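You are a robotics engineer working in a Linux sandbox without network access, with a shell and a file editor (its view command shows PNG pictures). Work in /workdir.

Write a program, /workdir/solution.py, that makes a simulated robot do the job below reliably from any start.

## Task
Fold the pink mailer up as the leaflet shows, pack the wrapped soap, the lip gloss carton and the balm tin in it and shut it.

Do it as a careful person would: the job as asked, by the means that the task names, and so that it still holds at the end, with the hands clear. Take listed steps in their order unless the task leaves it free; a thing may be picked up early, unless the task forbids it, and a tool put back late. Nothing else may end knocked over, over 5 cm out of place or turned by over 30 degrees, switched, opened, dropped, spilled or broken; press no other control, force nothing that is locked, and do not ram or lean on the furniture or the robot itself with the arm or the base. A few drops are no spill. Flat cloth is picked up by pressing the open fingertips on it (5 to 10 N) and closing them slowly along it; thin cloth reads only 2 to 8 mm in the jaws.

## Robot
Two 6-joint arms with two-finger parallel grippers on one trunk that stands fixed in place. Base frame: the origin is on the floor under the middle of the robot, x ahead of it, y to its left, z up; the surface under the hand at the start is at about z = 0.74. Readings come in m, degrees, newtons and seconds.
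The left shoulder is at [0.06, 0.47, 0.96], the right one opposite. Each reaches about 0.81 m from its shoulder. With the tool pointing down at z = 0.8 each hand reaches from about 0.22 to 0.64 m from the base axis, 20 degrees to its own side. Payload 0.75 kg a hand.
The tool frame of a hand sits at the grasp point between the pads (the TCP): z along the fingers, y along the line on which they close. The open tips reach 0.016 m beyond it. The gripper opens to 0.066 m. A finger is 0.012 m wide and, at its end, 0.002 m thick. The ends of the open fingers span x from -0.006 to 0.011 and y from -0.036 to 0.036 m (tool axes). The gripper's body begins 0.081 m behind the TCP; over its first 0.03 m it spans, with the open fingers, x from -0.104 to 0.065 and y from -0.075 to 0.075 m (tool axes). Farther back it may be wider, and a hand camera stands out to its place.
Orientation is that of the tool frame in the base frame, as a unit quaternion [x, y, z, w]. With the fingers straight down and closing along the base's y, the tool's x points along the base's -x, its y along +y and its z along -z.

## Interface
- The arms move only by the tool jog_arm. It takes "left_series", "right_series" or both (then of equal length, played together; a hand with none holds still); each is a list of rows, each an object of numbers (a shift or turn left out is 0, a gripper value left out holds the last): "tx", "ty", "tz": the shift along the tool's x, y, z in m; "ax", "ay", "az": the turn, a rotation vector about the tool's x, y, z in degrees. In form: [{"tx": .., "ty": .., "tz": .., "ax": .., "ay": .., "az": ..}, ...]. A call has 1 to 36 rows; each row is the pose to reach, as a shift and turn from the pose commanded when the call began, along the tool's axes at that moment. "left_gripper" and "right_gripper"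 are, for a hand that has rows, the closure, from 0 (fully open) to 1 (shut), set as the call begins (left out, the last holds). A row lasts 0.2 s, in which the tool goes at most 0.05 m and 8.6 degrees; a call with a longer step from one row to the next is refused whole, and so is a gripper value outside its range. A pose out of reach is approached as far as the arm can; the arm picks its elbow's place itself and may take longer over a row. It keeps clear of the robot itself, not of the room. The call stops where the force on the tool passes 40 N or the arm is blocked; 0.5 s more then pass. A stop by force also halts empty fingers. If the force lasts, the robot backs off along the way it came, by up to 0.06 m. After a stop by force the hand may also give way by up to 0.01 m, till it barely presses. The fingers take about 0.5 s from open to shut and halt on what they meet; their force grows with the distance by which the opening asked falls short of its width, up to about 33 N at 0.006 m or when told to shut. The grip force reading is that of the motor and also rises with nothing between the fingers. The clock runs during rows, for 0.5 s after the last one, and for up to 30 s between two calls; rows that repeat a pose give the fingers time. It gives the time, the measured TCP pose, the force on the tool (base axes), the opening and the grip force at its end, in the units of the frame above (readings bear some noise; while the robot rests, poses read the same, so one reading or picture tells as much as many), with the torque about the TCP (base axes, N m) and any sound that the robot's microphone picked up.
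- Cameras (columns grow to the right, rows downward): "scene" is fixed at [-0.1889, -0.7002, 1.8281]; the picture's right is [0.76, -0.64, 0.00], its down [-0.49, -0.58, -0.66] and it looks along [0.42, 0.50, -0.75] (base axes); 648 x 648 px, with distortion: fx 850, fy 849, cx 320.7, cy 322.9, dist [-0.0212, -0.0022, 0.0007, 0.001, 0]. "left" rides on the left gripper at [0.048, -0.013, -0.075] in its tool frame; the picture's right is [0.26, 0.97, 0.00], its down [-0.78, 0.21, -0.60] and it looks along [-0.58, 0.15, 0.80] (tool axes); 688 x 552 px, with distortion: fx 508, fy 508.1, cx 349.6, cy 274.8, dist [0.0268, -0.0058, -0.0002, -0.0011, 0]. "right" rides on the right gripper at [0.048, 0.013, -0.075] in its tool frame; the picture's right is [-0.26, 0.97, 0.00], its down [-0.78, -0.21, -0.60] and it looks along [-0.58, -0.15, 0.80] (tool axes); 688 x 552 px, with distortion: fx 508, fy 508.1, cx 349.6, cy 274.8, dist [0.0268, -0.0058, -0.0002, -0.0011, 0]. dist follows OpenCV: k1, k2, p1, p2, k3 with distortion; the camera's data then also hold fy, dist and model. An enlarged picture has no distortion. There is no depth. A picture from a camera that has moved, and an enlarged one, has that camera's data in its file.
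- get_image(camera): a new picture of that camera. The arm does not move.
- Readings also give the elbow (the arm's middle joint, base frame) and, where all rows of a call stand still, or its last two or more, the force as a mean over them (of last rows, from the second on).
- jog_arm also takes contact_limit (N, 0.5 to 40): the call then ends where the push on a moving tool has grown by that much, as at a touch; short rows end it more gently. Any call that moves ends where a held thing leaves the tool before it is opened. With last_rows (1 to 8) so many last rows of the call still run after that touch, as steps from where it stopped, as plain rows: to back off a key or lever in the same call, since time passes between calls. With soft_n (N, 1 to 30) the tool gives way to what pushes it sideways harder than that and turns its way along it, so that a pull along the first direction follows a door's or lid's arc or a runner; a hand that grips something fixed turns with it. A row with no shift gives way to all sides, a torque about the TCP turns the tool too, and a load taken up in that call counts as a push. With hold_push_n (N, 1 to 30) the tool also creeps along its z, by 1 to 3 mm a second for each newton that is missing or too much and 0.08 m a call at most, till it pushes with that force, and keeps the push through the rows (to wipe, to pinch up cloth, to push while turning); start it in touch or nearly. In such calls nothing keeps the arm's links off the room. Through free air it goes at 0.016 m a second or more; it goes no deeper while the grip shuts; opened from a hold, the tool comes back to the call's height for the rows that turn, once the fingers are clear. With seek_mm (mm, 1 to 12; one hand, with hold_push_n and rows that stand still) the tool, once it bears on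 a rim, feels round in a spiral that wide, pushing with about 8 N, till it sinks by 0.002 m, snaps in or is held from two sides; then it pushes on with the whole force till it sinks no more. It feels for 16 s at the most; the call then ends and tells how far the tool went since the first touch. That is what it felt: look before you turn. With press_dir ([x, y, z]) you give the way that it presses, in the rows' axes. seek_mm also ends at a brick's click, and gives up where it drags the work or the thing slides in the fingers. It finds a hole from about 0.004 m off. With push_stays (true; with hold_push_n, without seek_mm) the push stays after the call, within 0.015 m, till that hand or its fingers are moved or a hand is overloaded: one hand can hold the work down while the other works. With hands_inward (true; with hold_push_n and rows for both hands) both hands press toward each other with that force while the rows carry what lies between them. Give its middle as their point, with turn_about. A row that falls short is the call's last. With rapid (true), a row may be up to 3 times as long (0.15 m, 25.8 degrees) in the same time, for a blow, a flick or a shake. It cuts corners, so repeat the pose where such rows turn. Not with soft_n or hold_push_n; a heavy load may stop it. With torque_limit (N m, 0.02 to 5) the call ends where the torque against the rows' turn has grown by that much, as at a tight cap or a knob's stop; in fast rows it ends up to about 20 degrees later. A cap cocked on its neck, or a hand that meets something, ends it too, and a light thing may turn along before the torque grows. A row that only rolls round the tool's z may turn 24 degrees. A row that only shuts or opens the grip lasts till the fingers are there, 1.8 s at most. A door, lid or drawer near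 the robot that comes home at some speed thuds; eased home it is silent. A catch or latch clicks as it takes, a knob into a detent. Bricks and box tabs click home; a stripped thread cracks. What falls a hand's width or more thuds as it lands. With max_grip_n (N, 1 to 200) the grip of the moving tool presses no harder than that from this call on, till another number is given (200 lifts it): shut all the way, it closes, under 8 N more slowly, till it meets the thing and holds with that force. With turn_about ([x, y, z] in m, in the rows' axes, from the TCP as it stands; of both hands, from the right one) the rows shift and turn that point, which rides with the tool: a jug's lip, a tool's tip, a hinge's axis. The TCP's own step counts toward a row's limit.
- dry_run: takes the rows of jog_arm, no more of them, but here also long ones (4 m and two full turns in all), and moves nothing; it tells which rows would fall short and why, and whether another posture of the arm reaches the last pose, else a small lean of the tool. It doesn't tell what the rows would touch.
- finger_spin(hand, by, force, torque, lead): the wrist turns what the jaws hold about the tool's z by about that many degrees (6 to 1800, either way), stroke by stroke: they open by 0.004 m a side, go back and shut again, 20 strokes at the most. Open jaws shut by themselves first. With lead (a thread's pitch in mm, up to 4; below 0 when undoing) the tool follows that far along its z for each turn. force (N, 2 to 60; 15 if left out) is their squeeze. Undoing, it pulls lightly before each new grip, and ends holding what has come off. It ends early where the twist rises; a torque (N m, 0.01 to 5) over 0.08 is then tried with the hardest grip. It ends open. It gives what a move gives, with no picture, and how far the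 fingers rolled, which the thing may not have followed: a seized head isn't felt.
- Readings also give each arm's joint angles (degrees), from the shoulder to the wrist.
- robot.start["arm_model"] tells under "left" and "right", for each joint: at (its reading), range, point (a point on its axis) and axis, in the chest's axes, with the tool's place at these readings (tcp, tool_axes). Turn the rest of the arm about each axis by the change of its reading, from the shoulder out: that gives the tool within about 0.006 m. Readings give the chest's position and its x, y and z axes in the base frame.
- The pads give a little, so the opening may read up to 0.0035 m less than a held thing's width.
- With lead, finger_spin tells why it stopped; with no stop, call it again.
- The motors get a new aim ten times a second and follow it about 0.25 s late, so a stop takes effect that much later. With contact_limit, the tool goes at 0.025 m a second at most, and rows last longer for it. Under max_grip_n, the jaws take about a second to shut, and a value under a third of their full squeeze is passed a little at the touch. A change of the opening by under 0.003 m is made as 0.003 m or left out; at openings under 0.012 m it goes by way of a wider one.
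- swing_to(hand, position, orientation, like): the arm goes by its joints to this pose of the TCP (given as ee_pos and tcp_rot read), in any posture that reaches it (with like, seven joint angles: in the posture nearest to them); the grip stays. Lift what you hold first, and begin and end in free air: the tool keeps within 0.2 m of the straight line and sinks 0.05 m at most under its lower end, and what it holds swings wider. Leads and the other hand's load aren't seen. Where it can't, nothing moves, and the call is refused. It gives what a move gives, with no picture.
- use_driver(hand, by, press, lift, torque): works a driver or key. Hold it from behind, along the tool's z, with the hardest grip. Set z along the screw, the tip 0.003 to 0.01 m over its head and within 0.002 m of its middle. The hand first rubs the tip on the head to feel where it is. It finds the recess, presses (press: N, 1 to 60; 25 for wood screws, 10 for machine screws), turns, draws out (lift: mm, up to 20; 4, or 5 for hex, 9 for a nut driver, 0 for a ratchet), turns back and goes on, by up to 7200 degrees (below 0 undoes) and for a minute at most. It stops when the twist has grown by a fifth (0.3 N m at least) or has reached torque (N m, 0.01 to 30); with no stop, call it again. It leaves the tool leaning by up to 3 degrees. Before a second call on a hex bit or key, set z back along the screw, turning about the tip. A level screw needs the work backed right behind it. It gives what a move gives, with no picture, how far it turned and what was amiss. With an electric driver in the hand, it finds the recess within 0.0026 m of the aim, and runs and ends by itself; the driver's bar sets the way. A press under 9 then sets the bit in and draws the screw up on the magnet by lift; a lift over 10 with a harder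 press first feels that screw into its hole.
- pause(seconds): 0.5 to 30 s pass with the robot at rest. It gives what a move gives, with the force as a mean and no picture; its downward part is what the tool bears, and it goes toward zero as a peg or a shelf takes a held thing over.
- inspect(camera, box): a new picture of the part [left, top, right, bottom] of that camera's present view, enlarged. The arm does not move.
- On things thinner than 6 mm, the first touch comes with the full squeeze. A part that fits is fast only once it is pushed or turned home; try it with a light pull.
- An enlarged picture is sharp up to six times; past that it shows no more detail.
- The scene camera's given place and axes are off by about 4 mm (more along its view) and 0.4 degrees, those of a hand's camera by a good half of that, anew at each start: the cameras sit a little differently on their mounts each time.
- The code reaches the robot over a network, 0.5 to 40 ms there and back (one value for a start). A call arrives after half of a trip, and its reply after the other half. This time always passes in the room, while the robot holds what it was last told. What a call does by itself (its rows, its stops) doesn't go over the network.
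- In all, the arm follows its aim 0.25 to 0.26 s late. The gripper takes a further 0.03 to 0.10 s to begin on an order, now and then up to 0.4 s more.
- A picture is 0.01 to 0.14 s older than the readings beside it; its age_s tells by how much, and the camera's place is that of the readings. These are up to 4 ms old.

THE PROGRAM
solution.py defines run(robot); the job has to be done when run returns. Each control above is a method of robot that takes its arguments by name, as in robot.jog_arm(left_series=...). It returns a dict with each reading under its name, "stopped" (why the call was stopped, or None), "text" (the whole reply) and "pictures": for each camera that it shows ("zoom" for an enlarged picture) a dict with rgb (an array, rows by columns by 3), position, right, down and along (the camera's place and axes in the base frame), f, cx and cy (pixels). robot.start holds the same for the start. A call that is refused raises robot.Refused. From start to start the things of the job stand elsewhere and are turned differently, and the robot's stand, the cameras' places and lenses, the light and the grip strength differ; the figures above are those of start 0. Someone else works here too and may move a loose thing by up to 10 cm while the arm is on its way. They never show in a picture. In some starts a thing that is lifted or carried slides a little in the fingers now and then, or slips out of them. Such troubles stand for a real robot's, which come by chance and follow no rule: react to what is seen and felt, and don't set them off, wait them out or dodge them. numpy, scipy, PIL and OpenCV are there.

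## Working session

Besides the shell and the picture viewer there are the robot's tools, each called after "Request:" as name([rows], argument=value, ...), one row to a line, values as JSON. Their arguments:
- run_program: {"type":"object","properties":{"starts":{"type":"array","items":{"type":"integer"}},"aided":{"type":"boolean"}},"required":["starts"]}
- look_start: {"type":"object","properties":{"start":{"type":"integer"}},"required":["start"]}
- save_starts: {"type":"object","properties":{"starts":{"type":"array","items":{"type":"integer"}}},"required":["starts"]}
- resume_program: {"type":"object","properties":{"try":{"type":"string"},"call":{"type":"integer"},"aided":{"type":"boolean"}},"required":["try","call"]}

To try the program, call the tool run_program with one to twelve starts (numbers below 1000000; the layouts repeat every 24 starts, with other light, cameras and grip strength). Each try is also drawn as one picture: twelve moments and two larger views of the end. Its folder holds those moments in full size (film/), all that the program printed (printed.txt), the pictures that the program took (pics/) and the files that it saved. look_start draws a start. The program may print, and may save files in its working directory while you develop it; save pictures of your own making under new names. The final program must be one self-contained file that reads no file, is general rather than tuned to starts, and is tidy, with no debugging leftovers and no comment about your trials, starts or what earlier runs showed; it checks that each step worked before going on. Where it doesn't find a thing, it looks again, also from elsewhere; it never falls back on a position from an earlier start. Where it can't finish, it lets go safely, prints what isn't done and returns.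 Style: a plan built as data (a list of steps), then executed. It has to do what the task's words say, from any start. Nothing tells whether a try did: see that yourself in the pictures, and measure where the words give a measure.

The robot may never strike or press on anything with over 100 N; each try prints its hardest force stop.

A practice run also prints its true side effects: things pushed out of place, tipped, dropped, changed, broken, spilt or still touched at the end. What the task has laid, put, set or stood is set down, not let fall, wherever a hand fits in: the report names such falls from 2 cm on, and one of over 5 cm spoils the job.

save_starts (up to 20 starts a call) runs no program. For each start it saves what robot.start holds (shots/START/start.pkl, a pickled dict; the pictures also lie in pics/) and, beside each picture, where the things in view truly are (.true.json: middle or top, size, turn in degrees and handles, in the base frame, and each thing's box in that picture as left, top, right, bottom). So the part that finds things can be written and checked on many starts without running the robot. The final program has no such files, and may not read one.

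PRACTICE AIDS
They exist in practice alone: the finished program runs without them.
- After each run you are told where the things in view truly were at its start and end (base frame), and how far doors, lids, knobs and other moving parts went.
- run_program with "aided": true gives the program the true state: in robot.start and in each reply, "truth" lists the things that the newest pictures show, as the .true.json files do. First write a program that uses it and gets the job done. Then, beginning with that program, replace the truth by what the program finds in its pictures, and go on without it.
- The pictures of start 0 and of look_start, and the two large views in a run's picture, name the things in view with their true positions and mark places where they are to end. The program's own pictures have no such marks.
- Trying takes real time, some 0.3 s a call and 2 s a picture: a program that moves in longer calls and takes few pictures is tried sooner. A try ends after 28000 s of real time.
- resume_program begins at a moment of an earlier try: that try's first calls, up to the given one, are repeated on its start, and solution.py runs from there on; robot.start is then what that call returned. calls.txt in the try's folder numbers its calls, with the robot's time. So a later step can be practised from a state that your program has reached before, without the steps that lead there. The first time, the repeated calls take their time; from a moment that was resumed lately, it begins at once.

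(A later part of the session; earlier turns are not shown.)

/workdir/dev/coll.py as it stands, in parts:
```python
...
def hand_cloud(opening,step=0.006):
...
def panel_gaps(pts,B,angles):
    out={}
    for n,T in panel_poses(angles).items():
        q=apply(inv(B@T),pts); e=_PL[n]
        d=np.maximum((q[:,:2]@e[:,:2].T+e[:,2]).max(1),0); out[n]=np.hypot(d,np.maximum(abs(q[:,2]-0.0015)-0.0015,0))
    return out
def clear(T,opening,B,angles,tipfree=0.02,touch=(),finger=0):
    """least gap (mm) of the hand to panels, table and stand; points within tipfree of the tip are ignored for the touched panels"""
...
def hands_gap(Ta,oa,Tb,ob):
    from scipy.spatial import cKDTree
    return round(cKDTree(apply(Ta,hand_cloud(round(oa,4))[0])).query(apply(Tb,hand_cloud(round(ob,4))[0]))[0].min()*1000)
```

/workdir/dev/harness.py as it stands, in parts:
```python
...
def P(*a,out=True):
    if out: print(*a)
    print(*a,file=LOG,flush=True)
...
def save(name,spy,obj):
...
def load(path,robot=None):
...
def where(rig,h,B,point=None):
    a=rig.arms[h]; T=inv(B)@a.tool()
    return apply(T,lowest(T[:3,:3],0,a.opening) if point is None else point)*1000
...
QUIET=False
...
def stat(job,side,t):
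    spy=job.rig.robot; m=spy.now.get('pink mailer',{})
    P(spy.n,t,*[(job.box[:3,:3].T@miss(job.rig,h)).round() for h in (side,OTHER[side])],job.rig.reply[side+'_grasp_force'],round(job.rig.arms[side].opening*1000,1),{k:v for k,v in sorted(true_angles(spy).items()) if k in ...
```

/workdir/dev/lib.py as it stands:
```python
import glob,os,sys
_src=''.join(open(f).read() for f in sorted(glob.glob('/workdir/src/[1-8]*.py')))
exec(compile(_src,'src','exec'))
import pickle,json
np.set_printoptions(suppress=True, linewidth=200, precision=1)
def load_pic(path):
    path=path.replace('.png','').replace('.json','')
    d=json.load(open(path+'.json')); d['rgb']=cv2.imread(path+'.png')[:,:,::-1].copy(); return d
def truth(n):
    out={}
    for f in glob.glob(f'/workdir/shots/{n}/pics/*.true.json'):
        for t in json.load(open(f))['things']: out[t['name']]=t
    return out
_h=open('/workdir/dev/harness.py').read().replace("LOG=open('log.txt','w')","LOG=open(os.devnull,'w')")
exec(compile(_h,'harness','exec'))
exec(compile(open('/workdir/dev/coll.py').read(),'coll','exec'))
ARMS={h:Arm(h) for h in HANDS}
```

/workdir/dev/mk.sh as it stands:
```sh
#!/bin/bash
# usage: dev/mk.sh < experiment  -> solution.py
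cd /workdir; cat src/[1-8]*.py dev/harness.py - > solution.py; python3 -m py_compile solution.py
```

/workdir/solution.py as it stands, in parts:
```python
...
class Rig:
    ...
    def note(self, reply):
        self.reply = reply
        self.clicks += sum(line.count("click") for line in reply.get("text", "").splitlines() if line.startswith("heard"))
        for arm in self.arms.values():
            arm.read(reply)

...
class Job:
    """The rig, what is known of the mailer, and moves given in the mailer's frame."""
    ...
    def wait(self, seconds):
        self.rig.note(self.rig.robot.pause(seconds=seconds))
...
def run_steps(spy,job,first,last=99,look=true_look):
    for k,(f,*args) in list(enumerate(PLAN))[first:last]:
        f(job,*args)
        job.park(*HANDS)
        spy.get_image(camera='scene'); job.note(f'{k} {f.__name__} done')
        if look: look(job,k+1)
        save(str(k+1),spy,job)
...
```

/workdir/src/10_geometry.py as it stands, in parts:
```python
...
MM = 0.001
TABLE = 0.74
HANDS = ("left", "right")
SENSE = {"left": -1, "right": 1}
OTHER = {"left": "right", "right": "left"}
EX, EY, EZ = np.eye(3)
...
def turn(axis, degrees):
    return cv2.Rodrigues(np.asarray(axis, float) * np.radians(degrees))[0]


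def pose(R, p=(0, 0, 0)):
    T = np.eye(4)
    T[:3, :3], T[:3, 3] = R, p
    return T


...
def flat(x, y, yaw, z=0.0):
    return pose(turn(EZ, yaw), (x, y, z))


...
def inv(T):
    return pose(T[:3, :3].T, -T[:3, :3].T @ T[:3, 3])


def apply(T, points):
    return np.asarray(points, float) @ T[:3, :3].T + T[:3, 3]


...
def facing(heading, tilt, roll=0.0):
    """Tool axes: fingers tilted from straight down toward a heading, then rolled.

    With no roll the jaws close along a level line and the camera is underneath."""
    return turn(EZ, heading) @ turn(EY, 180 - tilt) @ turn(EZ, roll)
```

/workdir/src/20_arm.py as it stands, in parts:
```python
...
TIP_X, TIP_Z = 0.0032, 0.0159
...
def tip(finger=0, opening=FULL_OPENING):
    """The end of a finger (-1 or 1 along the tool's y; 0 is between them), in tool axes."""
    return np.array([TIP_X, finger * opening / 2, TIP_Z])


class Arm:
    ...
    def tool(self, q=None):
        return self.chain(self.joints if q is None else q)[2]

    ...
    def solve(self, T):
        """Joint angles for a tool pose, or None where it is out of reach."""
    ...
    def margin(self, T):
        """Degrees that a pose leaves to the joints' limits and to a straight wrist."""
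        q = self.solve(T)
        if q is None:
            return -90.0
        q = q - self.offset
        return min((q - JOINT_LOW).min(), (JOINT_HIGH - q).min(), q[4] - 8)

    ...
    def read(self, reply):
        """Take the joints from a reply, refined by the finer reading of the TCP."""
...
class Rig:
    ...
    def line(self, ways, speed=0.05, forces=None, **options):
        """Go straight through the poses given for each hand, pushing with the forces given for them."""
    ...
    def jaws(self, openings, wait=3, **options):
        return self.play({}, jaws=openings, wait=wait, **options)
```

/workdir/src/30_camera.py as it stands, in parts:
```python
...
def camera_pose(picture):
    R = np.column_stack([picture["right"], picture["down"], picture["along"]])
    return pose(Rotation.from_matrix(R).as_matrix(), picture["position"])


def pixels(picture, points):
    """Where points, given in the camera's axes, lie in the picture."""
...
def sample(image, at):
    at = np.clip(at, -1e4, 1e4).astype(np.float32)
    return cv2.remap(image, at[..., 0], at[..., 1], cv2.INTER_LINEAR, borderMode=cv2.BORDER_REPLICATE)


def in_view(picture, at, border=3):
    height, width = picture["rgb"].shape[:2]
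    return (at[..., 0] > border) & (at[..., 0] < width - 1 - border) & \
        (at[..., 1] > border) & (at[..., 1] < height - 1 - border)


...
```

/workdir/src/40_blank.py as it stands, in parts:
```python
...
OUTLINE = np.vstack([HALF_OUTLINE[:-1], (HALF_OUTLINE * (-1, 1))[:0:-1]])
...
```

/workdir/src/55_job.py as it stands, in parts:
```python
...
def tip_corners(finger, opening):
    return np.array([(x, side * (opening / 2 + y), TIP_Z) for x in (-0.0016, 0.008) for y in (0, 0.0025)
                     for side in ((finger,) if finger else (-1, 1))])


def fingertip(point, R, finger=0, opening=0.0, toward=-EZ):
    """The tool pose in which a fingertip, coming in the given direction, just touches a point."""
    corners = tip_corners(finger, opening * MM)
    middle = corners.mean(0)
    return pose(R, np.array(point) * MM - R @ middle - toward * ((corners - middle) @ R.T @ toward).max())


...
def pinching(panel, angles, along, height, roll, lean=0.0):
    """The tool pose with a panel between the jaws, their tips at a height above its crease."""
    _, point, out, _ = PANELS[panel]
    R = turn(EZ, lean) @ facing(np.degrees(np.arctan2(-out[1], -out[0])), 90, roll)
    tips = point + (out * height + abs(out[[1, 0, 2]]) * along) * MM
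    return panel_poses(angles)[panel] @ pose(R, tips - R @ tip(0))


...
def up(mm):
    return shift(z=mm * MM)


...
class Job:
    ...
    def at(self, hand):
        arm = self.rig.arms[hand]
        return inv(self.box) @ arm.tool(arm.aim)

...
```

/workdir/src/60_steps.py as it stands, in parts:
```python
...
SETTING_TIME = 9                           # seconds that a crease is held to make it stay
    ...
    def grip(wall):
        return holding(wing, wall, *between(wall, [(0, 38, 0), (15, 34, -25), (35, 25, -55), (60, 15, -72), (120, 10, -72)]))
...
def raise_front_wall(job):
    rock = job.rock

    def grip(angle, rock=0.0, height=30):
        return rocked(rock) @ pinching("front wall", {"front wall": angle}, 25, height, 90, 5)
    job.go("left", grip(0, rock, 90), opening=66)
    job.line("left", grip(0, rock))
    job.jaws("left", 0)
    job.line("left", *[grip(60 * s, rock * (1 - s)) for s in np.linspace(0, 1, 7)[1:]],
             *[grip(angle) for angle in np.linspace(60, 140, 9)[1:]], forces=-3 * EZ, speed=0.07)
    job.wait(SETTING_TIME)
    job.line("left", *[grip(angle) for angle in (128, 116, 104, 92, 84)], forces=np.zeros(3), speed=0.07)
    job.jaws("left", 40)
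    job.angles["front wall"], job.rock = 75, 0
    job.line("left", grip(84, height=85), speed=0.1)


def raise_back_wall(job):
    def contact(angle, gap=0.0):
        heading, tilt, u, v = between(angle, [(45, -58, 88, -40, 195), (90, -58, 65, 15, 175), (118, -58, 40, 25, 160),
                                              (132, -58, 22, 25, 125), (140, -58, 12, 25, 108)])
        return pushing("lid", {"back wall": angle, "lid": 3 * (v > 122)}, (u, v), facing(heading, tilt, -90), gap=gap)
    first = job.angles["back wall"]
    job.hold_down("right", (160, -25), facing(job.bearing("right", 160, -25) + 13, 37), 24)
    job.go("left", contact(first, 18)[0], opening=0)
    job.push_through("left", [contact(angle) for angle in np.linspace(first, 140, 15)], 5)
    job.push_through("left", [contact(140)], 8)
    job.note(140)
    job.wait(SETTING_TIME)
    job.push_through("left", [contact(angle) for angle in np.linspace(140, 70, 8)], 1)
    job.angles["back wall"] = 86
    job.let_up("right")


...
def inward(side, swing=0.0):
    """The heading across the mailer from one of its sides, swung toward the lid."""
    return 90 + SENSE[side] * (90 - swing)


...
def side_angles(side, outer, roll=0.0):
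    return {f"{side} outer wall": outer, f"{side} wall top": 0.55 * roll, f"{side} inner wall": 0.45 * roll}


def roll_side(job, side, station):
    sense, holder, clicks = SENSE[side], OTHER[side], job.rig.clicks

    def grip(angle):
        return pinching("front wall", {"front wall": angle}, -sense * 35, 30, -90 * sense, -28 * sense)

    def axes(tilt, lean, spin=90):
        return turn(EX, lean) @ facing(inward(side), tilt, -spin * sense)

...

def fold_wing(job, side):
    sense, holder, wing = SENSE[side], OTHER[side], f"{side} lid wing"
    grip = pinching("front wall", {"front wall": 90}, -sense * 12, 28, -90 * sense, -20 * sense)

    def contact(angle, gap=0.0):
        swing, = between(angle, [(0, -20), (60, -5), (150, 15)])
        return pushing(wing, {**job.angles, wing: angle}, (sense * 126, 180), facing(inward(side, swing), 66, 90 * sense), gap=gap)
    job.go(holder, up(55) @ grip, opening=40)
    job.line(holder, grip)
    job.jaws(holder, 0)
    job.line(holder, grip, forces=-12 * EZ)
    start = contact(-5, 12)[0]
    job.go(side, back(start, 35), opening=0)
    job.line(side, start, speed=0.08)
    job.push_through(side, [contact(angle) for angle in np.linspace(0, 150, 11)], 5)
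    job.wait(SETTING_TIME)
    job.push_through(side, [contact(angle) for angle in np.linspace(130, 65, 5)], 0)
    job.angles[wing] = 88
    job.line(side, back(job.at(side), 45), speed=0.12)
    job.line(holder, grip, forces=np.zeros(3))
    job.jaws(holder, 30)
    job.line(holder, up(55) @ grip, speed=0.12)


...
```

```bash
cd /workdir; cat > /tmp/e1.py <<'E'
def run(robot):
    global QUIET; QUIET=True
    spy,job=load('056_start0/ck_a.pkl',robot)
    side='right'; sense,holder=SENSE[side],OTHER[side]
    def axes(tilt, lean): return turn(EX, lean) @ facing(inward(side), tilt, 90 * sense)
    def astride(opening, height, tilt=0): return fingertip((sense * (94.5 - opening / 2), -5, height), axes(tilt, 22))
    for opening, height in ((46, 38), (36, 36), (26, 40), (17, 46)):
        job.line(side, astride(opening, height,2), opening=opening, forces=-3 * EZ, wait=1); stat(job,side,opening)
    job.line(side, astride(9,46,4), opening=0, max_grip_n=10, forces=-5*EZ, wait=6); stat(job,side,'shut')
    save('a',spy,job)
    T=inv(job.box)@job.rig.arms[side].tool(); p=apply(T,tip(0)); P(p*1000)
    job.line(side,astride(9,46,4),opening=0,max_grip_n=200,forces=-12*EZ,wait=3); stat(job,side,'hard')
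    for t in (-2,-7):
        job.line(side,astride(9,46,t),forces=-26*EZ,speed=0.015,wait=1); stat(job,side,t)
    P(where(job.rig,side,job.box))
    if job.rig.clicks: return
    job.line(side,astride(9,42,0),forces=0*EZ); u=apply(inv(job.box)@job.rig.arms[side].tool(),tip(0))[0]*1000; P(u)
    job.jaws(side,30); stat(job,side,'open')
    def ridge(z,d): return fingertip((u-sense*d,-5,z),axes(0,22))
    job.line(side,ridge(78,0)); job.line(side,ridge(73,3.5),opening=0,wait=2,free=True); stat(job,side,'over')
    save('b',spy,job)
    job.line(side,ridge(67,3.5),speed=0.02); stat(job,side,'on')
    for f in (10,15,20,25,30):
        job.line(side,ridge(66,3.5),forces=-f*EZ,wait=2); stat(job,side,f)
        if job.rig.clicks: break
E
dev/mk.sh < /tmp/e1.py
```

```text
(no output)
```

Request:
resume_program(try="056_start0", call=220, aided=true)

```text
start 0: the program ran to its end; ended at 565 s after 21 calls; force stops 0; side effects: gift front is still touched; gift right inner is still touched; picture: runs/068_start0/film.png
truly, at the start (base frame, m): pink mailer middle [0.354, 0.098, 0.741], turned -117.0 degrees; wrapped soap middle [0.373, -0.42, 0.755], turned -180.0 degrees; pink mailer inside top [0.357, 0.096, 0.743], turned -117.0 degrees; lip gloss carton middle [0.372, -0.335, 0.755], turned -180.0 degrees; project board middle [0.372, -0.335, 0.743], turned -180.0 degrees; pink mailer right outer wall middle [0.298, -0.014, 0.741], turned to -0.0 degrees (shut 90.0, open 0.0); pink mailer right wall top middle [0.282, -0.045, 0.741], turned to 0.0 degrees (shut 90.0, open 0.0); pink mailer right front ear middle [0.222, 0.034, 0.741], turned to -0.0 degrees (shut 90.0, open 0.0); pink mailer right inner wall middle [0.267, -0.076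, 0.741], turned to 0.0 degrees (shut 90.0, open 0.0); pink mailer right back ear middle [0.381, -0.046, 0.741], turned to 0.0 degrees (shut 90.0, open 0.0); pink mailer front wall middle [0.273, 0.138, 0.741], turned to 0.0 degrees (shut 90.0, open 0.0); pink mailer back wall middle [0.435, 0.057, 0.741], turned to -0.0 degrees (shut 90.0, open 0.0); pink mailer right lid wing middle [0.468, -0.077, 0.741], turned to 0.0 degrees (shut 90.0, open 0.0); pink mailer lid middle [0.514, 0.017, 0.741], turned to -0.0 degrees (shut 90.0, open 0.0); pink mailer left outer wall middle [0.41, 0.209, 0.741], turned to -0.0 degrees (shut 90.0, open 0.0); pink mailer left front ear middle [0.326, 0.241, 0.741], turned to -0.0 degrees (shut 90.0, open 0.0)
truly, at the end (base frame, m): pink mailer middle [0.37, 0.111, 0.741], turned -88.0 degrees; wrapped soap middle [0.373, -0.42, 0.755], turned -180.0 degrees; lip gloss carton middle [0.372, -0.335, 0.755], turned -180.0 degrees; balm tin middle [0.372, -0.255, 0.754], turned -180.0 degrees; pink mailer right inner wall middle [0.374, 0.009, 0.803], turned to 76.9 degrees (shut 90.0, open 0.0); pink mailer front wall middle [0.312, 0.108, 0.773], turned to 90.9 degrees (shut 90.0, open 0.0); pink mailer right wall top middle [0.376, -0.022, 0.794], turned to 42.1 degrees (shut 90.0, open 0.0); pink mailer right lid wing middle [0.443, 0.008, 0.862], turned to 1.2 degrees (shut 90.0, open 0.0); pink mailer left outer wall middle [0.365, 0.236, 0.742], turned to 0.5 degrees (shut 90.0, open 0.0); pink mailer lid middle [0.439, 0.114, 0.862], turned to 0.4 degrees (shut 90.0, open 0.0); pink mailer back wall middle [0.432, 0.113, 0.773], turned to 85.2 degrees (shut 90.0, open 0.0); pink mailer left lid wing middle [0.436, 0.219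, 0.862], turned to -4.6 degrees (shut 90.0, open 0.0); pink mailer left inner wall middle [0.362, 0.305, 0.744], turned to 1.0 degrees (shut 90.0, open 0.0); pink mailer tuck flap middle [0.445, 0.114, 0.947], turned to 0.4 degrees (shut 90.0, open 0.0); project board middle [0.372, -0.335, 0.743], turned -180.0 degrees; mailer leaflet middle [0.745, 0.06, 0.873], turned -90.0 degrees
truly, parts that move: pink mailer right outer wall turns from 90 (shut) to 0 (open) degrees: -0 at the start, -0 to 90.4 on the way, 51.3 at the end; pink mailer right wall top turns from 90 (shut) to 0 (open) degrees: 0 at the start, 0 to 80 on the way, 42.1 at the end; pink mailer right front ear turns from 90 (shut) to 0 (open) degrees: -0 at the start, -0 to 90 on the way, 87.6 at the end; pink mailer right inner wall turns from 90 (shut) to 0 (open) degrees: 0 at the start, 0 to 118.6 on the way, 76.9 at the end; pink mailer right back ear turns from 90 (shut) to 0 (open) degrees: 0 at the start, 0 to 0 on the way, 0 at the end; pink mailer front wall turns from 90 (shut) to 0 (open) degrees: 0 at the start, 0 to 91 on the way, 90.9 at the end; pink mailer back wall turns from 90 (shut) to 0 (open) degrees: -0 at the start, -0 to 85.2 on the way, 85.2 at the end; pink mailer right lid wing turns from 90 (shut) to 0 (open) degrees: 0 at the start, 0 to 1.2 on the way, 1.2 at the end
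221 46 [-1. -1. -1.] [-4.  2. -0.] 0.1 46.2 {'bw': 81.8, 'fw': 90.7, 'riw': 61.7, 'row': 87.1, 'rwto': 70.5} [0.37, 0.115, 0.742] -87.0
STOP 222 stopped in row 3 (right hand): the held thing left the tool; the commanded pose is now the
225 36 [-1. -1.  0.] [-3.  2. -1.] 0.5 34.8 {'bw': 82.3, 'fw': 90.7, 'riw': 65.3, 'row': 88.0, 'rwto': 76.2} [0.371, 0.115, 0.742] -87.0
226 26 [-0. -0. -1.] [-3.  2. -1.] 1.3 25.0 {'bw': 82.8, 'fw': 90.8, 'riw': 73.3, 'row': 88.4, 'rwto': 78.3} [0.371, 0.114, 0.742] -87.0
227 17 [-1. -1. -2.] [-2.  2. -1.] 2.0 17.5 {'bw': 83.3, 'fw': 90.9, 'riw': 80.9, 'row': 88.7, 'rwto': 80.0} [0.371, 0.113, 0.742] -87.0
228 shut [-1. -3. -3.] [-1.  2. -1.] 9.1 13.0 {'bw': 83.3, 'fw': 90.8, 'riw': 90.9, 'row': 89.1, 'rwto': 78.4} [0.37, 0.111, 0.742] -88.0
[88.4 -8.  45.4]
229 hard [-1. -3. -2.] [-1.  2. -1.] 29.0 12.0 {'bw': 83.3, 'fw': 90.8, 'riw': 93.9, 'row': 89.2, 'rwto': 76.5} [0.37, 0.111, 0.742] -88.0
230 -2 [-2. -3. -3.] [-1.  2. -1.] 29.6 12.0 {'bw': 83.3, 'fw': 90.8, 'riw': 97.3, 'row': 90.3, 'rwto': 73.5} [0.37, 0.111, 0.741] -88.0
231 -7 [ 0. -3. -4.] [-1.  2. -1.] 32.9 9.2 {'bw': 83.3, 'fw': 90.9, 'riw': 110.5, 'row': 90.4, 'rwto': 69.5} [0.37, 0.111, 0.741] -88.0
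[ 84.7 -11.9  41.5]
90.09223996973584
233 open [-1. -1.  2.] [-1.  2. -1.] 0.5 30.2 {'bw': 83.2, 'fw': 91.0, 'riw': 93.4, 'row': 88.0, 'rwto': 58.4} [0.37, 0.111, 0.742] -88.0
235 over [ 1. -1.  0.] [-0.  2. -1.] 26.0 0.0 {'bw': 83.2, 'fw': 91.0, 'riw': 65.9, 'row': 51.3, 'rwto': 46.7} [0.37, 0.111, 0.742] -88.0
236 on [-0. -0.  3.] [-0.  2. -1.] 25.6 0.0 {'bw': 83.2, 'fw': 91.0, 'riw': 69.2, 'row': 50.8, 'rwto': 48.1} [0.37, 0.111, 0.741] -88.0
237 10 [-2. -1.  3.] [-0.  2. -1.] 25.9 0.0 {'bw': 83.3, 'fw': 90.9, 'riw': 70.9, 'row': 52.5, 'rwto': 46.6} [0.37, 0.111, 0.741] -88.0
238 15 [-2. -0.  3.] [-0.  2. -1.] 26.1 0.0 {'bw': 83.6, 'fw': 90.9, 'riw': 71.1, 'row': 52.4, 'rwto': 46.6} [0.37, 0.111, 0.741] -88.0
239 20 [-1. -0.  2.] [-0.  2. -1.] 25.9 0.0 {'bw': 84.1, 'fw': 90.9, 'riw': 72.6, 'row': 51.4, 'rwto': 45.5} [0.37, 0.111, 0.741] -88.0
240 25 [-1. -0.  2.] [-0.  2. -1.] 25.6 0.0 {'bw': 84.6, 'fw': 90.9, 'riw': 75.0, 'row': 51.3, 'rwto': 43.7} [0.37, 0.111, 0.741] -88.0
241 30 [-1. -0.  2.] [-0.  2. -1.] 25.2 0.0 {'bw': 85.2, 'fw': 90.9, 'riw': 76.9, 'row': 51.3, 'rwto': 42.1} [0.37, 0.111, 0.741] -88.0
```

```bash
cd /workdir; cat > /tmp/s1.py <<'E'
exec(open('/workdir/dev/lib.py').read())
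from scipy.optimize import differential_evolution
from scipy.spatial import cKDTree
import sys
side=sys.argv[1]; sense,holder=SENSE[side],OTHER[side]
B=flat(0.37,0.11,-88,TABLE)
ang={'front wall':84,'back wall':83,**{f'{s} {w} ear':88 for s in HANDS for w in('front','back')},**side_angles(side,90,180)}
ang[f'{side} wall top']=70; ang[f'{side} inner wall']=110
if side=='left': ang.update(side_angles('right',90,180))
def comb(v,lean,h=33,spin=90): return B@fingertip((sense*90,v,h),turn(EX,lean)@facing(inward(side),0,spin*sense))
def presser(v,swing,tilt,roll): return B@fingertip((sense*87,v,68),facing(inward(holder,swing),tilt,roll))
def parts(x,spin):
    C=comb(x[0],x[1],spin=spin); Pp=presser(*x[2:])
    c,_=hand_cloud(0.009); wc=apply(C,c); p,_=hand_cloud(0.0); wp=apply(Pp,p)
    g=panel_gaps(wc,B,ang); gc=min(d.min() for n,d in g.items() if not(n.startswith(side) and 'wing' not in n))*1000
    gp=clear(Pp,0.0,B,ang,tipfree=0.03,touch=[n for n in ang if n.startswith(side)])
    hg=cKDTree(wc).query(wp)[0].min()*1000
    m=min(ARMS[side].margin(C),ARMS[holder].margin(Pp),ARMS[holder].margin(up(25)@Pp))
    q=ARMS[holder].solve(Pp); m=min(m,162-q[2]) if q is not None else m
    k=apply(inv(B)@Pp,tip_corners(0,0))*1000; low=k[k[:,2]<k[:,2].min()+1.5]; spread=np.ptp(low[:,0])
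    return gc,gp,hg,m,spread
def cost(x,spin,w):
    gc,gp,hg,m,spread=parts(x,spin); return -(min(gc+5,gp[0],hg,m)+w*spread)
for spin in (90,):
  for w in (0,1.5):
   for seed in (0,1):
    r=differential_evolution(cost,[(-30,35),(0,45),(-52,50),(-20,90),(20,85),(-180,180)],args=(spin,w),seed=seed,maxiter=45,popsize=14,polish=False,tol=0)
    gc,gp,hg,m,spread=parts(r.x,spin); print(side,spin,w,r.x.round(),round(gc),gp,round(hg),round(m),round(spread,1),flush=True)
E
(timeout 550 python3 /tmp/s1.py left > /tmp/l.txt &  timeout 550 python3 /tmp/s1.py right > /tmp/r.txt; wait); cat /tmp/l.txt /tmp/r.txt
```

```text
left 90 0 [ 33.   3. -39.  44.  65. -86.] 0 (np.float64(6.2), 'f1/fw') 18 9 6.9
left 90 0 [ 32.   2. -42.  52.  58. -62.] 0 (np.float64(7.2), 'f1/fw') 23 6 0.0
left 90 1.5 [ 19.   2. -51.  55.  54. -79.] 0 (np.float64(8.0), 'f1/fw') 16 5 8.3
left 90 1.5 [ 12.   2. -52.  55.  54. -79.] 0 (np.float64(7.7), 'f1/fw') 10 5 8.3
right 90 0 [ 23.  10. -42.  88.  69.   4.] 0 (np.float64(5.9), 'f-1/fw') 13 9 5.0
right 90 0 [ 30.   8. -49.  80.  61. -76.] 0 (np.float64(5.5), 'f1/fw') 20 7 0.0
right 90 1.5 [ 34.   8. -49.  89.  31.  75.] 0 (np.float64(11.0), 'f-1/fw') 8 6 9.9
right 90 1.5 [-28.  43.  41.  88.  26.  97.] 0 (np.float64(5.1), 'rail/tuf') 2 19 9.9
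```

```bash
cd /workdir; cat > /tmp/e1.py <<'E'
def run(robot):
    global QUIET; QUIET=True
    spy,job=load('057_start0/ck_c.pkl',robot)
    side='right'; sense,holder=SENSE[side],OTHER[side]
    def axes(tilt, lean): return turn(EX, lean) @ facing(inward(side), tilt, 90 * sense)
    job.line(holder,job.at(holder),forces=-12*EZ); stat(job,side,'held')
    T=job.at(side); p=apply(T,tip(0))
    def rolled(t,dz=0):
        R=turn(EY,sense*t); return up(dz)@pose(R,p-R@p)@T
    job.line(side,rolled(4),opening=0,max_grip_n=20,forces=-12*EZ,wait=3)
    job.line(side,rolled(-8),forces=-26*EZ,speed=0.015,wait=1); stat(job,side,'rolled')
    job.line(side,rolled(0),forces=-8*EZ,opening=0,max_grip_n=9); stat(job,side,'eased')
    u=apply(inv(job.box)@job.rig.arms[side].tool(),tip(0))[0]*1000; P(u)
    job.line(side,rolled(0),forces=0*EZ,opening=24,max_grip_n=200,wait=2); stat(job,side,'open')
    def ridge(z,d): return fingertip((u-sense*d,-5,z),axes(0,22))
    job.line(side,ridge(20,0),ridge(78,0)); job.line(side,ridge(73,3.5),opening=0,wait=2,free=True); stat(job,side,'over')
    save('b',spy,job)
    job.line(side,ridge(67,3.5),speed=0.02); stat(job,side,'on')
    for f in (10,15,20,25,30):
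        job.line(side,ridge(66,3.5),forces=-f*EZ,wait=2); stat(job,side,f)
        if job.rig.clicks: break
E
dev/mk.sh < /tmp/e1.py
```

```text
(no output)
```

Request:
resume_program(try="057_start0", call=244, aided=true)

```text
start 0: the program ran to its end; ended at 600 s after 13 calls; force stops 0; side effects: gift front is still touched; gift left front ear is still touched; gift right inner is still touched; picture: runs/069_start0/film.png
truly, at the start (base frame, m): pink mailer middle [0.354, 0.098, 0.741], turned -117.0 degrees; wrapped soap middle [0.373, -0.42, 0.755], turned -180.0 degrees; pink mailer inside top [0.357, 0.096, 0.743], turned -117.0 degrees; lip gloss carton middle [0.372, -0.335, 0.755], turned -180.0 degrees; project board middle [0.372, -0.335, 0.743], turned -180.0 degrees; pink mailer right outer wall middle [0.298, -0.014, 0.741], turned to -0.0 degrees (shut 90.0, open 0.0); pink mailer right wall top middle [0.282, -0.045, 0.741], turned to 0.0 degrees (shut 90.0, open 0.0); pink mailer right front ear middle [0.222, 0.034, 0.741], turned to -0.0 degrees (shut 90.0, open 0.0); pink mailer right inner wall middle [0.267, -0.076, 0.741], turned to 0.0 degrees (shut 90.0, open 0.0); pink mailer right back ear middle [0.381, -0.046, 0.741], turned to 0.0 degrees (shut 90.0, open 0.0); pink mailer front wall middle [0.273, 0.138, 0.741], turned to 0.0 degrees (shut 90.0, open 0.0); pink mailer back wall middle [0.435, 0.057, 0.741], turned to -0.0 degrees (shut 90.0, open 0.0); pink mailer right lid wing middle [0.468, -0.077, 0.741], turned to 0.0 degrees (shut 90.0, open 0.0); pink mailer lid middle [0.514, 0.017, 0.741], turned to -0.0 degrees (shut 90.0, open 0.0); pink mailer left outer wall middle [0.41, 0.209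, 0.741], turned to -0.0 degrees (shut 90.0, open 0.0); pink mailer left front ear middle [0.326, 0.241, 0.741], turned to -0.0 degrees (shut 90.0, open 0.0)
truly, at the end (base frame, m): pink mailer middle [0.369, 0.107, 0.741], turned -88.0 degrees; wrapped soap middle [0.373, -0.42, 0.755], turned -180.0 degrees; lip gloss carton middle [0.372, -0.335, 0.755], turned -180.0 degrees; balm tin middle [0.372, -0.255, 0.754], turned -180.0 degrees; pink mailer left front ear middle [0.313, 0.169, 0.772], turned to 172.0 degrees (shut 90.0, open 0.0); pink mailer right inner wall middle [0.372, 0.007, 0.803], turned to 78.6 degrees (shut 90.0, open 0.0); pink mailer right wall top middle [0.373, -0.024, 0.795], turned to 41.0 degrees (shut 90.0, open 0.0); pink mailer front wall middle [0.311, 0.105, 0.773], turned to 91.7 degrees (shut 90.0, open 0.0); pink mailer left outer wall middle [0.366, 0.232, 0.742], turned to 0.4 degrees (shut 90.0, open 0.0); pink mailer right lid wing middle [0.437, 0.003, 0.862], turned to 1.2 degrees (shut 90.0, open 0.0); pink mailer left back ear middle [0.401, 0.2, 0.773], turned to 84.8 degrees (shut 90.0, open 0.0); pink mailer left wall top middle [0.365, 0.267, 0.742], turned to 0.9 degrees (shut 90.0, open 0.0); pink mailer lid middle [0.434, 0.109, 0.862], turned to 1.1 degrees (shut 90.0, open 0.0); pink mailer back wall middle [0.43, 0.109, 0.773], turned to 86.4 degrees (shut 90.0, open 0.0); pink mailer left inner wall middle [0.364, 0.301, 0.743], turned to 0.9 degrees (shut 90.0, open 0.0); pink mailer left lid wing middle [0.433, 0.214, 0.862], turned to -4.3 degrees (shut 90.0, open 0.0)
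truly, parts that move: pink mailer right outer wall turns from 90 (shut) to 0 (open) degrees: -0 at the start, -0 to 90.4 on the way, 53 at the end; pink mailer right wall top turns from 90 (shut) to 0 (open) degrees: 0 at the start, 0 to 71.4 on the way, 41 at the end; pink mailer right front ear turns from 90 (shut) to 0 (open) degrees: -0 at the start, -0 to 90 on the way, 88.2 at the end; pink mailer right inner wall turns from 90 (shut) to 0 (open) degrees: 0 at the start, 0 to 111 on the way, 78.6 at the end; pink mailer right back ear turns from 90 (shut) to 0 (open) degrees: 0 at the start, 0 to 0 on the way, 0 at the end; pink mailer front wall turns from 90 (shut) to 0 (open) degrees: 0 at the start, 0 to 91.7 on the way, 91.7 at the end; pink mailer back wall turns from 90 (shut) to 0 (open) degrees: -0 at the start, -0 to 89.7 on the way, 86.4 at the end; pink mailer right lid wing turns from 90 (shut) to 0 (open) degrees: 0 at the start, 0 to 1.2 on the way, 1.2 at the end
245 held [-0.  0.  6.] [-2.  3. -1.] 11.1 8.8 {'bw': 89.7, 'fw': 91.2, 'riw': 110.9, 'row': 90.0, 'rwto': 69.1} [0.372, 0.11, 0.742] -86.0
247 rolled [ 0. -0.  3.] [-2.  3. -1.] 21.3 10.0 {'bw': 89.7, 'fw': 91.2, 'riw': 109.2, 'row': 90.4, 'rwto': 70.8} [0.372, 0.11, 0.741] -86.0
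248 eased [ 0. -2. -3.] [-1.  3. -1.] 7.4 9.0 {'bw': 89.6, 'fw': 91.2, 'riw': 108.7, 'row': 89.9, 'rwto': 71.4} [0.371, 0.109, 0.741] -87.0
92.44661776087719
249 open [ 1. -2. -2.] [-1.  3. -1.] 1.1 24.0 {'bw': 87.6, 'fw': 91.3, 'riw': 105.6, 'row': 89.5, 'rwto': 66.1} [0.371, 0.109, 0.742] -87.0
251 over [0. 0. 1.] [-1.  3. -1.] 26.5 0.0 {'bw': 84.9, 'fw': 91.6, 'riw': 67.4, 'row': 52.0, 'rwto': 44.2} [0.369, 0.107, 0.742] -88.0
252 on [-0. -0.  2.] [-1.  3. -1.] 25.9 0.0 {'bw': 84.9, 'fw': 91.6, 'riw': 72.0, 'row': 51.0, 'rwto': 46.4} [0.369, 0.107, 0.741] -88.0
253 10 [-2. -0.  2.] [-1.  3. -1.] 25.8 0.0 {'bw': 84.9, 'fw': 91.6, 'riw': 73.7, 'row': 52.8, 'rwto': 44.9} [0.369, 0.107, 0.741] -88.0
254 15 [-2. -0.  1.] [-1.  3. -1.] 26.0 0.0 {'bw': 85.3, 'fw': 91.7, 'riw': 74.2, 'row': 52.9, 'rwto': 44.7} [0.369, 0.107, 0.741] -88.0
255 20 [-2. -1.  1.] [-1.  3. -1.] 25.9 0.0 {'bw': 85.8, 'fw': 91.7, 'riw': 76.2, 'row': 52.9, 'rwto': 43.1} [0.369, 0.107, 0.741] -88.0
256 25 [-2. -1.  1.] [-1.  3. -1.] 25.8 0.0 {'bw': 86.1, 'fw': 91.7, 'riw': 77.9, 'row': 53.1, 'rwto': 41.6} [0.369, 0.107, 0.741] -88.0
257 30 [-2. -1.  1.] [-1.  3. -1.] 25.5 0.0 {'bw': 86.3, 'fw': 91.7, 'riw': 78.6, 'row': 53.0, 'rwto': 41.0} [0.369, 0.107, 0.741] -88.0
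```

```bash
cd /workdir; cat > /tmp/s2.py <<'E'
exec(open('/workdir/dev/lib.py').read())
B=flat(0.37,0.11,-88,TABLE)
def twisted(side,spin,tilt,lean,opening,v,z):
    sense=SENSE[side]
    R=turn(EY,-sense*tilt)@turn(EX,lean)@facing(inward(side),0,(90-spin)*sense)
    f=-int(np.sign(sense*(turn(EX,lean)@facing(inward(side),0,90*sense))[0,1]))
    corner=np.array([0.008,f*opening/2*MM,TIP_Z])
    T=pose(R,np.array([sense*86,v,z])*MM-R@corner)
    return T,apply(T,corner*(1,-1,1))*1000
for side in HANDS:
  sense,holder=SENSE[side],OTHER[side]
  ang={'front wall':90,'back wall':84,**{f'{s} {w} ear':88 for s in HANDS for w in('front','back')},f'{side} outer wall':90,f'{side} wall top':70,f'{side} inner wall':110}
  if side=='left': ang.update(side_angles('right',90,180))
  for spin,tilt,lean,op in ((0,0,22,9),(20,4,26,40),(45,10,32,60),(70,14,34,60),(85,15,34,60)):
    T,H=twisted(side,spin,tilt,lean,op,-10,36)
    hg=[hands_gap(B@T,op*MM,B@pinching('front wall',ang,-sense*u,30,r*sense,-l*sense),0.003) for u,l,r in((35,22,-90),(45,30,-90),(50,38,-90),(35,22,90),(45,35,90))]
    print(side,spin,H.round(),round(ARMS[side].margin(B@T)),ARMS[side].solve(B@T).round(),clear(B@T,op*MM,B,ang,0.045,[f'{side} {n}' for n in('inner wall','wall top','outer wall','front ear','back ear')]),hg)
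  for u,l,r in((35,22,-90),(45,30,-90),(50,38,-90),(35,22,90),(45,35,90)):
    G=B@pinching('front wall',ang,-sense*u,30,r*sense,-l*sense); print(' holder',u,l,r,round(ARMS[holder].margin(G)),clear(G,0.003,B,ang,0.06,['front wall']),clear(G,0.04,B,ang,0.06,['front wall']))
E
python3 /tmp/s2.py
```

```text
left 0 [-95. -10.  36.] 21 [ 51.  22. 120. -37.  29.  84.] (np.float64(8.2), 'f-1/liw') [23, 47, 67, 21, 41]
left 20 [-123.    2.   45.] 25 [ 52.  22. 121. -46.  33.  71.] (np.float64(5.1), 'f-1/liw') [25, 50, 69, 23, 52]
left 45 [-124.   26.   66.] 33 [ 55.  24. 118. -54.  41.  52.] (np.float64(0.0), 'f-1/fw') [24, 44, 59, 3, 19]
left 70 [-98.  37.  72.] 38 [ 58.  27. 113. -54.  46.  26.] (np.float64(0.0), 'f-1/fw') [1, 1, 8, 1, 1]
left 85 [-82.  40.  70.] 38 [ 59.  29. 111. -53.  48.  10.] (np.float64(0.0), 'f-1/fw') [1, 1, 2, 0, 3]
 holder 35 22 -90 19 (np.float64(10.8), 'f1/rwto') (np.float64(10.8), 'f1/rwto')
 holder 45 30 -90 23 (np.float64(0.0), 'f1/riw') (np.float64(0.0), 'f1/riw')
 holder 50 38 -90 18 (np.float64(0.0), 'f1/rfe') (np.float64(0.0), 'f1/rfe')
 holder 35 22 90 19 (np.float64(15.3), 'c-1/fw') (np.float64(15.8), 'c-1/rwto')
 holder 45 35 90 20 (np.float64(0.0), 'f-1/riw') (np.float64(0.0), 'f-1/riw')
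right 0 [ 95. -10.  36.] 18 [ 65.  50.  66. -24.  56.  75.] (np.float64(8.2), 'f1/riw') [23, 47, 66, 21, 41]
right 20 [123.   2.  45.] 18 [ 66.  50.  66. -29.  59.  57.] (np.float64(5.1), 'f1/riw') [25, 50, 69, 22, 52]
right 45 [124.  26.  66.] 14 [ 68.  53.  60. -37.  66.  33.] (np.float64(0.0), 'f1/fw') [25, 44, 59, 1, 19]
right 70 [98. 37. 72.] 8 [ 69.  59.  49. -38.  73.   4.] (np.float64(0.0), 'f1/fw') [2, 2, 8, 1, 1]
right 85 [82. 40. 70.] 4 [ 69.  63.  42. -38.  77. -13.] (np.float64(0.0), 'f1/fw') [1, 2, 2, 1, 2]
 holder 35 22 -90 16 (np.float64(13.0), 'c-1/fw') (np.float64(16.0), 'f-1/lfe')
 holder 45 30 -90 16 (np.float64(1.4), 'f-1/lfe') (np.float64(2.7), 'f-1/lfe')
 holder 50 38 -90 21 (np.float64(0.0), 'f-1/lfe') (np.float64(0.0), 'f-1/lfe')
 holder 35 22 90 17 (np.float64(15.3), 'c1/fw') (np.float64(20.8), 'c1/lfe')
 holder 45 35 90 18 (np.float64(0.9), 'f1/lfe') (np.float64(2.3), 'f1/lfe')
```

```bash
cd /workdir; python3 - <<'E'
import re
s=open('src/60_steps.py').read()
old=open('runs/053_start0/solution.py').read()
f=old[old.index('def roll_side'):old.index('def fold_wing')]
a=f.index('    job.line(holder, grip(91), forces=np.zeros(3))')
f=f[:a]+'''    for opening, height in ((46, 38), (36, 34), (26, 34), (17, 36)):
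        job.line(side, astride(opening, height), opening=opening, forces=-2 * EZ, wait=1)
    job.line(side, astride(9, 36), opening=0, max_grip_n=14, forces=np.zeros(3), wait=6)
    job.note('comb')
    job.cut()
    job.angles.update(side_angles(side, 90, 180), **{"front wall": 87})


'''
f=f.replace('''def astride(opening, height):
        return fingertip((sense * (96.5 - opening / 2), -5, height), axes(0, 22))''','''def astride(opening, height, tilt=0):
        return fingertip((sense * (94.5 - opening / 2), -5, height), axes(tilt, 22))''')
s=s[:s.index('def roll_side')]+f+s[s.index('def fold_wing'):]
s=s.replace('''forces=-3 * EZ, speed=0.07)
    job.wait(SETTING_TIME)''','''forces=-3 * EZ, speed=0.07)
    job.wait(30)''').replace('''    job.note(140)
    job.wait(SETTING_TIME)''','''    job.note(140)
    job.wait(30)''')
open('src/60_steps.py','w').write(s)
E
cat > /tmp/e1.py <<'E'
class Cut(Exception): pass
def _cut(job): raise Cut
Job.cut=_cut
def run(robot):
    global QUIET; QUIET=True
    spy,job=load('053_start0/ck_3.pkl',robot)
    try: run_steps(spy,job,3,11)
    except Cut: save('a',spy,job)
    side='right'; sense,holder=SENSE[side],OTHER[side]
    stat(job,side,'comb')
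    T=inv(job.box)@job.rig.arms[side].tool(); p=apply(T,tip(0)); P(p*1000)
    def rolled(t):
        R=turn(EY,sense*t); return pose(R,p-R@p)@T
    for out in (0,0,12,12):
        job.line(side,rolled(4),opening=0,max_grip_n=8,forces=-10*EZ,wait=3); stat(job,side,'out')
        job.jaws(side,0,max_grip_n=200)
        job.line(side,rolled(-3),rolled(-9),forces=-12*EZ+sense*out*EX,speed=0.01,wait=8); stat(job,side,out)
        if job.rig.clicks: break
E
dev/mk.sh < /tmp/e1.py
```

```text
(no output)
```

Request:
resume_program(try="053_start0", call=98, aided=true)

```text
start 0: the program ran to its end; ended at 611 s after 142 calls; force stops 0; side effects: gift front is still touched; gift right side is still touched; gift right inner is still touched; picture: runs/070_start0/film.png
truly, at the start (base frame, m): pink mailer middle [0.354, 0.098, 0.741], turned -117.0 degrees; wrapped soap middle [0.373, -0.42, 0.755], turned -180.0 degrees; pink mailer inside top [0.357, 0.096, 0.743], turned -117.0 degrees; lip gloss carton middle [0.372, -0.335, 0.755], turned -180.0 degrees; project board middle [0.372, -0.335, 0.743], turned -180.0 degrees; pink mailer right outer wall middle [0.298, -0.014, 0.741], turned to -0.0 degrees (shut 90.0, open 0.0); pink mailer right wall top middle [0.282, -0.045, 0.741], turned to 0.0 degrees (shut 90.0, open 0.0); pink mailer right front ear middle [0.222, 0.034, 0.741], turned to -0.0 degrees (shut 90.0, open 0.0); pink mailer right inner wall middle [0.267, -0.076, 0.741], turned to 0.0 degrees (shut 90.0, open 0.0); pink mailer right back ear middle [0.381, -0.046, 0.741], turned to 0.0 degrees (shut 90.0, open 0.0); pink mailer front wall middle [0.273, 0.138, 0.741], turned to 0.0 degrees (shut 90.0, open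 0.0); pink mailer back wall middle [0.435, 0.057, 0.741], turned to -0.0 degrees (shut 90.0, open 0.0); pink mailer right lid wing middle [0.468, -0.077, 0.741], turned to 0.0 degrees (shut 90.0, open 0.0); pink mailer lid middle [0.514, 0.017, 0.741], turned to -0.0 degrees (shut 90.0, open 0.0); pink mailer left outer wall middle [0.41, 0.209, 0.741], turned to -0.0 degrees (shut 90.0, open 0.0); pink mailer left front ear middle [0.326, 0.241, 0.741], turned to -0.0 degrees (shut 90.0, open 0.0)
truly, at the end (base frame, m): pink mailer middle [0.372, 0.111, 0.741], turned -87.0 degrees; wrapped soap middle [0.373, -0.42, 0.755], turned -180.0 degrees; pink mailer inside top [0.376, 0.112, 0.743], turned -87.0 degrees; lip gloss carton middle [0.372, -0.335, 0.755], turned -180.0 degrees; balm tin middle [0.372, -0.255, 0.754], turned -180.0 degrees; pink mailer right wall top middle [0.376, 0.022, 0.805], turned to 82.1 degrees (shut 90.0, open 0.0); pink mailer right inner wall middle [0.376, 0.025, 0.774], turned to 98.3 degrees (shut 90.0, open 0.0); pink mailer right outer wall middle [0.376, 0.018, 0.773], turned to 90.4 degrees (shut 90.0, open 0.0); pink mailer right front ear middle [0.344, 0.02, 0.771], turned to 90.0 degrees (shut 90.0, open 0.0); pink mailer front wall middle [0.313, 0.108, 0.773], turned to 90.6 degrees (shut 90.0, open 0.0); pink mailer right back ear middle [0.411, 0.023, 0.773], turned to 90.0 degrees (shut 90.0, open 0.0); pink mailer left front ear middle [0.335, 0.198, 0.771], turned to 92.1 degrees (shut 90.0, open 0.0); pink mailer left back ear middle [0.401, 0.205, 0.773], turned to 85.8 degrees (shut 90.0, open 0.0); pink mailer right lid wing middle [0.442, 0.01, 0.862], turned to 1.2 degrees (shut 90.0, open 0.0); pink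 mailer left outer wall middle [0.365, 0.236, 0.742], turned to 0.5 degrees (shut 90.0, open 0.0); pink mailer back wall middle [0.432, 0.115, 0.773], turned to 86.5 degrees (shut 90.0, open 0.0)
truly, parts that move: pink mailer right outer wall turns from 90 (shut) to 0 (open) degrees: -0 at the start, -1 to 90.4 on the way, 90.4 at the end; pink mailer right wall top turns from 90 (shut) to 0 (open) degrees: 0 at the start, 0 to 88.1 on the way, 82.1 at the end; pink mailer right front ear turns from 90 (shut) to 0 (open) degrees: -0 at the start, -6.1 to 142.6 on the way, 90 at the end; pink mailer right inner wall turns from 90 (shut) to 0 (open) degrees: 0 at the start, 0 to 111 on the way, 98.3 at the end; pink mailer right back ear turns from 90 (shut) to 0 (open) degrees: 0 at the start, -16.2 to 144.7 on the way, 90 at the end; pink mailer front wall turns from 90 (shut) to 0 (open) degrees: 0 at the start, 0 to 138.8 on the way, 90.6 at the end; pink mailer back wall turns from 90 (shut) to 0 (open) degrees: -0 at the start, -0.1 to 143.4 on the way, 86.5 at the end; pink mailer right lid wing turns from 90 (shut) to 0 (open) degrees: 0 at the start, 0 to 1.3 on the way, 1.2 at the end
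STOP 222 stopped in row 3 (right hand): the held thing left the tool; the commanded pose is now the
STOP 226 stopped in row 2 (right hand): the held thing left the tool; the commanded pose is now the
STOP 230 stopped in row 2 (right hand): the held thing left the tool; the commanded pose is now the
234 comb [-3.  0.  2.] [-1.  3. -0.] 11.4 14.7 {'bw': 84.4, 'fw': 90.5, 'riw': 86.4, 'row': 89.0, 'rwto': 81.4} [0.372, 0.112, 0.742] -87.0
[87.3 -4.7 40.3]
235 out [ 1. -0. -1.] [-1.  3. -0.] 6.9 14.7 {'bw': 84.4, 'fw': 90.5, 'riw': 87.1, 'row': 89.0, 'rwto': 81.0} [0.372, 0.112, 0.742] -87.0
237 0 [ 3.  0. -1.] [-1.  3. -0.] 33.2 9.7 {'bw': 84.4, 'fw': 90.5, 'riw': 111.0, 'row': 90.4, 'rwto': 69.0} [0.372, 0.111, 0.741] -87.0
238 out [ 2.  0. -3.] [-1.  3. -0.] 6.6 9.5 {'bw': 84.4, 'fw': 90.6, 'riw': 102.7, 'row': 89.8, 'rwto': 77.5} [0.372, 0.111, 0.741] -87.0
240 0 [ 3.  0. -3.] [-1.  3. -0.] 33.2 9.7 {'bw': 86.5, 'fw': 90.6, 'riw': 98.3, 'row': 90.4, 'rwto': 82.1} [0.372, 0.111, 0.741] -87.0
```

```bash
cd /workdir; grep -v 'hardest\|NOTE' runs/070_start0/log.txt | grep '#\|CK' | cut -c1-200; echo; grep -v 'hardest\|NOTE' runs/053_start0/log.txt | grep 'done' | cut -c1-200 | sed -n 4,10p
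```

```text
#108 3 raise_front_wall done l:m[-0  0  2] op40 r:m[-2 -1  2] op0 box(7,0,0,z0,t0) bw=41 fw=83 lbe=17 llwi=17
CK 4 109
#116 140 l:m[ 0 -3  3] op0 r:m[-1  2 -0] op0 box(-1,-0,0,z0,t0) bw=139 lbe=-5 rbe=-6
#122 4 raise_back_wall done l:m[-2 -0  0] op0 r:m[-0  0 -0] op0 box(-1,-4,0,z1,t0) bw=83 lbe=-2
CK 5 123
#132 5 turn_mailer done l:m[-1  0  1] op40 r:m[-1  2  0] op0 box(0,5,0,z0,t0) 
CK 6 133
#140 143 l:m[-2  1  2] op0 r:m[ 3 -0 -1] op0 box(-0,1,-0,z1,t0) bw=74 rbe=143
#146 143 l:m[ 0 -0  1] op0 r:m[ 3 -0 -1] op0 box(-0,1,-0,z1,t0) fw=76 rbe=86 rfe=140
#153 6 fold_ears done l:m[-0  1  1] op0 r:m[ 0 -0 -1] op0 box(-4,2,-0,z0,t0) rfe=84
CK 7 154
#163 7 turn_mailer done l:m[-0  0  2] op40 r:m[ 1 -3 -0] op0 box(-1,-2,1,z0,t0) 
CK 8 164
#172 143 l:m[ 0  0 -0] op0 r:m[-4  0 -0] op0 box(-3,1,0,z0,t0) lbe=142
#178 143 l:m[ 2 -3  0] op0 r:m[-4  0 -0] op0 box(-3,1,0,z1,t0) fw=73 lbe=86 lfe=153
#186 8 fold_ears done l:m[1 0 2] op0 r:m[-0  1 -1] op0 box(-0,-0,0,z1,t0) lfe=92
CK 9 187
#195 pushed l:m[-2  1 -1] op2 r:m[-2 -1 -0] op0 box(-2,-4,1,z1,t0) l=8 llwi=-26
#203 9 straighten_lid done l:m[-0  0  2] op40 r:m[ 1 -0  0] op0 box(2,-6,1,z1,t0) bw=82 l=1 llwi=-5
CK 10 204
#212 90 l:m[-2 -0 -0] op2 r:m[-1 -4  2] op0 box(-2,-2,1,z1,t0) fw=92 rbe=88 rfe=89 riw=7 row=84 rwto=8
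#219 100 l:m[-3  2 -0] op2 r:m[ 2 -4 -5] op66 box(-3,2,1,z0,t0) riw=47 row=90 rwto=62
#234 comb l:m[-1  3 -0] op2 r:m[-3  0  2] op15 box(-1,3,1,z1,t0) bw=84 riw=86 rwto=81
CK a 234

#108 3 raise_front_wall done l:m[-0  1  1] op40 r:m[-2 -1  1] op0 box(8,-1,0,z1,t0) fw=82 lfe=-1
#122 4 raise_back_wall done l:m[-1  0  0] op0 r:m[ 0  0 -1] op0 box(-0,-5,1,z1,t0) bw=83 lbe=-2
#132 5 turn_mailer done l:m[0 0 1] op40 r:m[-1  2  0] op0 box(0,5,0,z0,t0) 
#153 6 fold_ears done l:m[ 0  2 -0] op0 r:m[ 0 -0 -0] op0 box(-3,2,0,z1,t0) rfe=85
#163 7 turn_mailer done l:m[ 0 -0  1] op40 r:m[ 1 -3 -1] op0 box(-2,-2,1,z0,t0) 
#186 8 fold_ears done l:m[1 0 1] op0 r:m[ 0  1 -1] op0 box(1,-1,0,z1,t0) lfe=91
#203 9 straighten_lid done l:m[-0  0  2] op40 r:m[ 1 -0 -0] op0 box(0,-6,2,z1,t0) bw=82 l=1 llwi=-5
```

```bash
cd /workdir; sed -i 's/job.wait(30)/job.wait(SETTING_TIME)/' src/60_steps.py
python3 - <<'E'
exec(open('/workdir/dev/lib.py').read())
for n in range(24):
    t=truth(n); l=t.get('mailer leaflet'); m=t['pink mailer']
    print(n,m['centre'][:2],m['yaw'],l and (l['centre'],l['yaw'],l.get('size'),l.get('tilt')))
print(set(k for n in range(24) for k in truth(n) if 'pink' not in k))
E
```

```text
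0 [0.354, 0.098] -117.0 None
1 [0.353, 0.077] -77.0 None
2 [0.41, 0.28] -64.0 None
3 [0.409, 0.287] -56.0 None
4 [0.365, 0.237] -61.0 None
5 [0.3, 0.141] -105.0 None
6 [0.371, 0.141] -87.0 None
7 [0.384, 0.16] -77.0 None
8 [0.32, 0.16] -73.0 None
9 [0.357, 0.155] -78.0 None
10 [0.323, 0.198] -59.0 None
11 [0.411, 0.129] -59.0 None
12 [0.287, 0.268] -61.0 None
13 [0.29, 0.147] -63.0 None
14 [0.355, 0.141] -57.0 None
15 [0.423, 0.23] -83.0 None
16 [0.413, 0.206] -87.0 None
17 [0.31, 0.118] -72.0 None
18 [0.364, 0.239] -71.0 None
19 [0.379, 0.194] -74.0 None
20 [0.36, 0.107] -114.0 None
21 [0.281, 0.2] -64.0 None
22 [0.311, 0.23] -59.0 None
23 [0.301, 0.061] -92.0 None
{'project board', 'balm tin', 'lip gloss carton', 'wrapped soap'}
```

```bash
cd /workdir; python3 - <<'E'
exec(open('/workdir/dev/lib.py').read())
tiles=[]
for n in (12,13,21,22,5,23,17,8,10,0,3,15):
    p=load_pic(glob.glob(f'/workdir/shots/{n}/pics/*scene.png')[0])
    x,y=np.meshgrid(np.arange(0.8,0.1,-0.0025),np.arange(0.6,-0.2,-0.0025),indexing='ij')
    at=pixels(p,apply(inv(camera_pose(p)),np.stack([x,y,np.full_like(x,TABLE)],-1)))
    im=np.ascontiguousarray(sample(p['rgb'],at)*in_view(p,at,0)[...,None])
    o=apply(flat(0.37,0.185,-45),np.insert(OUTLINE,2,0,1))
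    cv2.polylines(im,[np.round(np.c_[(0.6-o[:,1])/0.0025,(0.8-o[:,0])/0.0025]).astype(np.int32)],True,(0,0,255),1)
    cv2.putText(im,str(n),(5,20),0,0.7,(255,255,0),2)
    tiles.append(im)
cv2.imwrite('out/top.png',np.vstack([np.hstack(tiles[i:i+4]) for i in (0,4,8)])[:,:,::-1])
E
```

```text
(no output)
```

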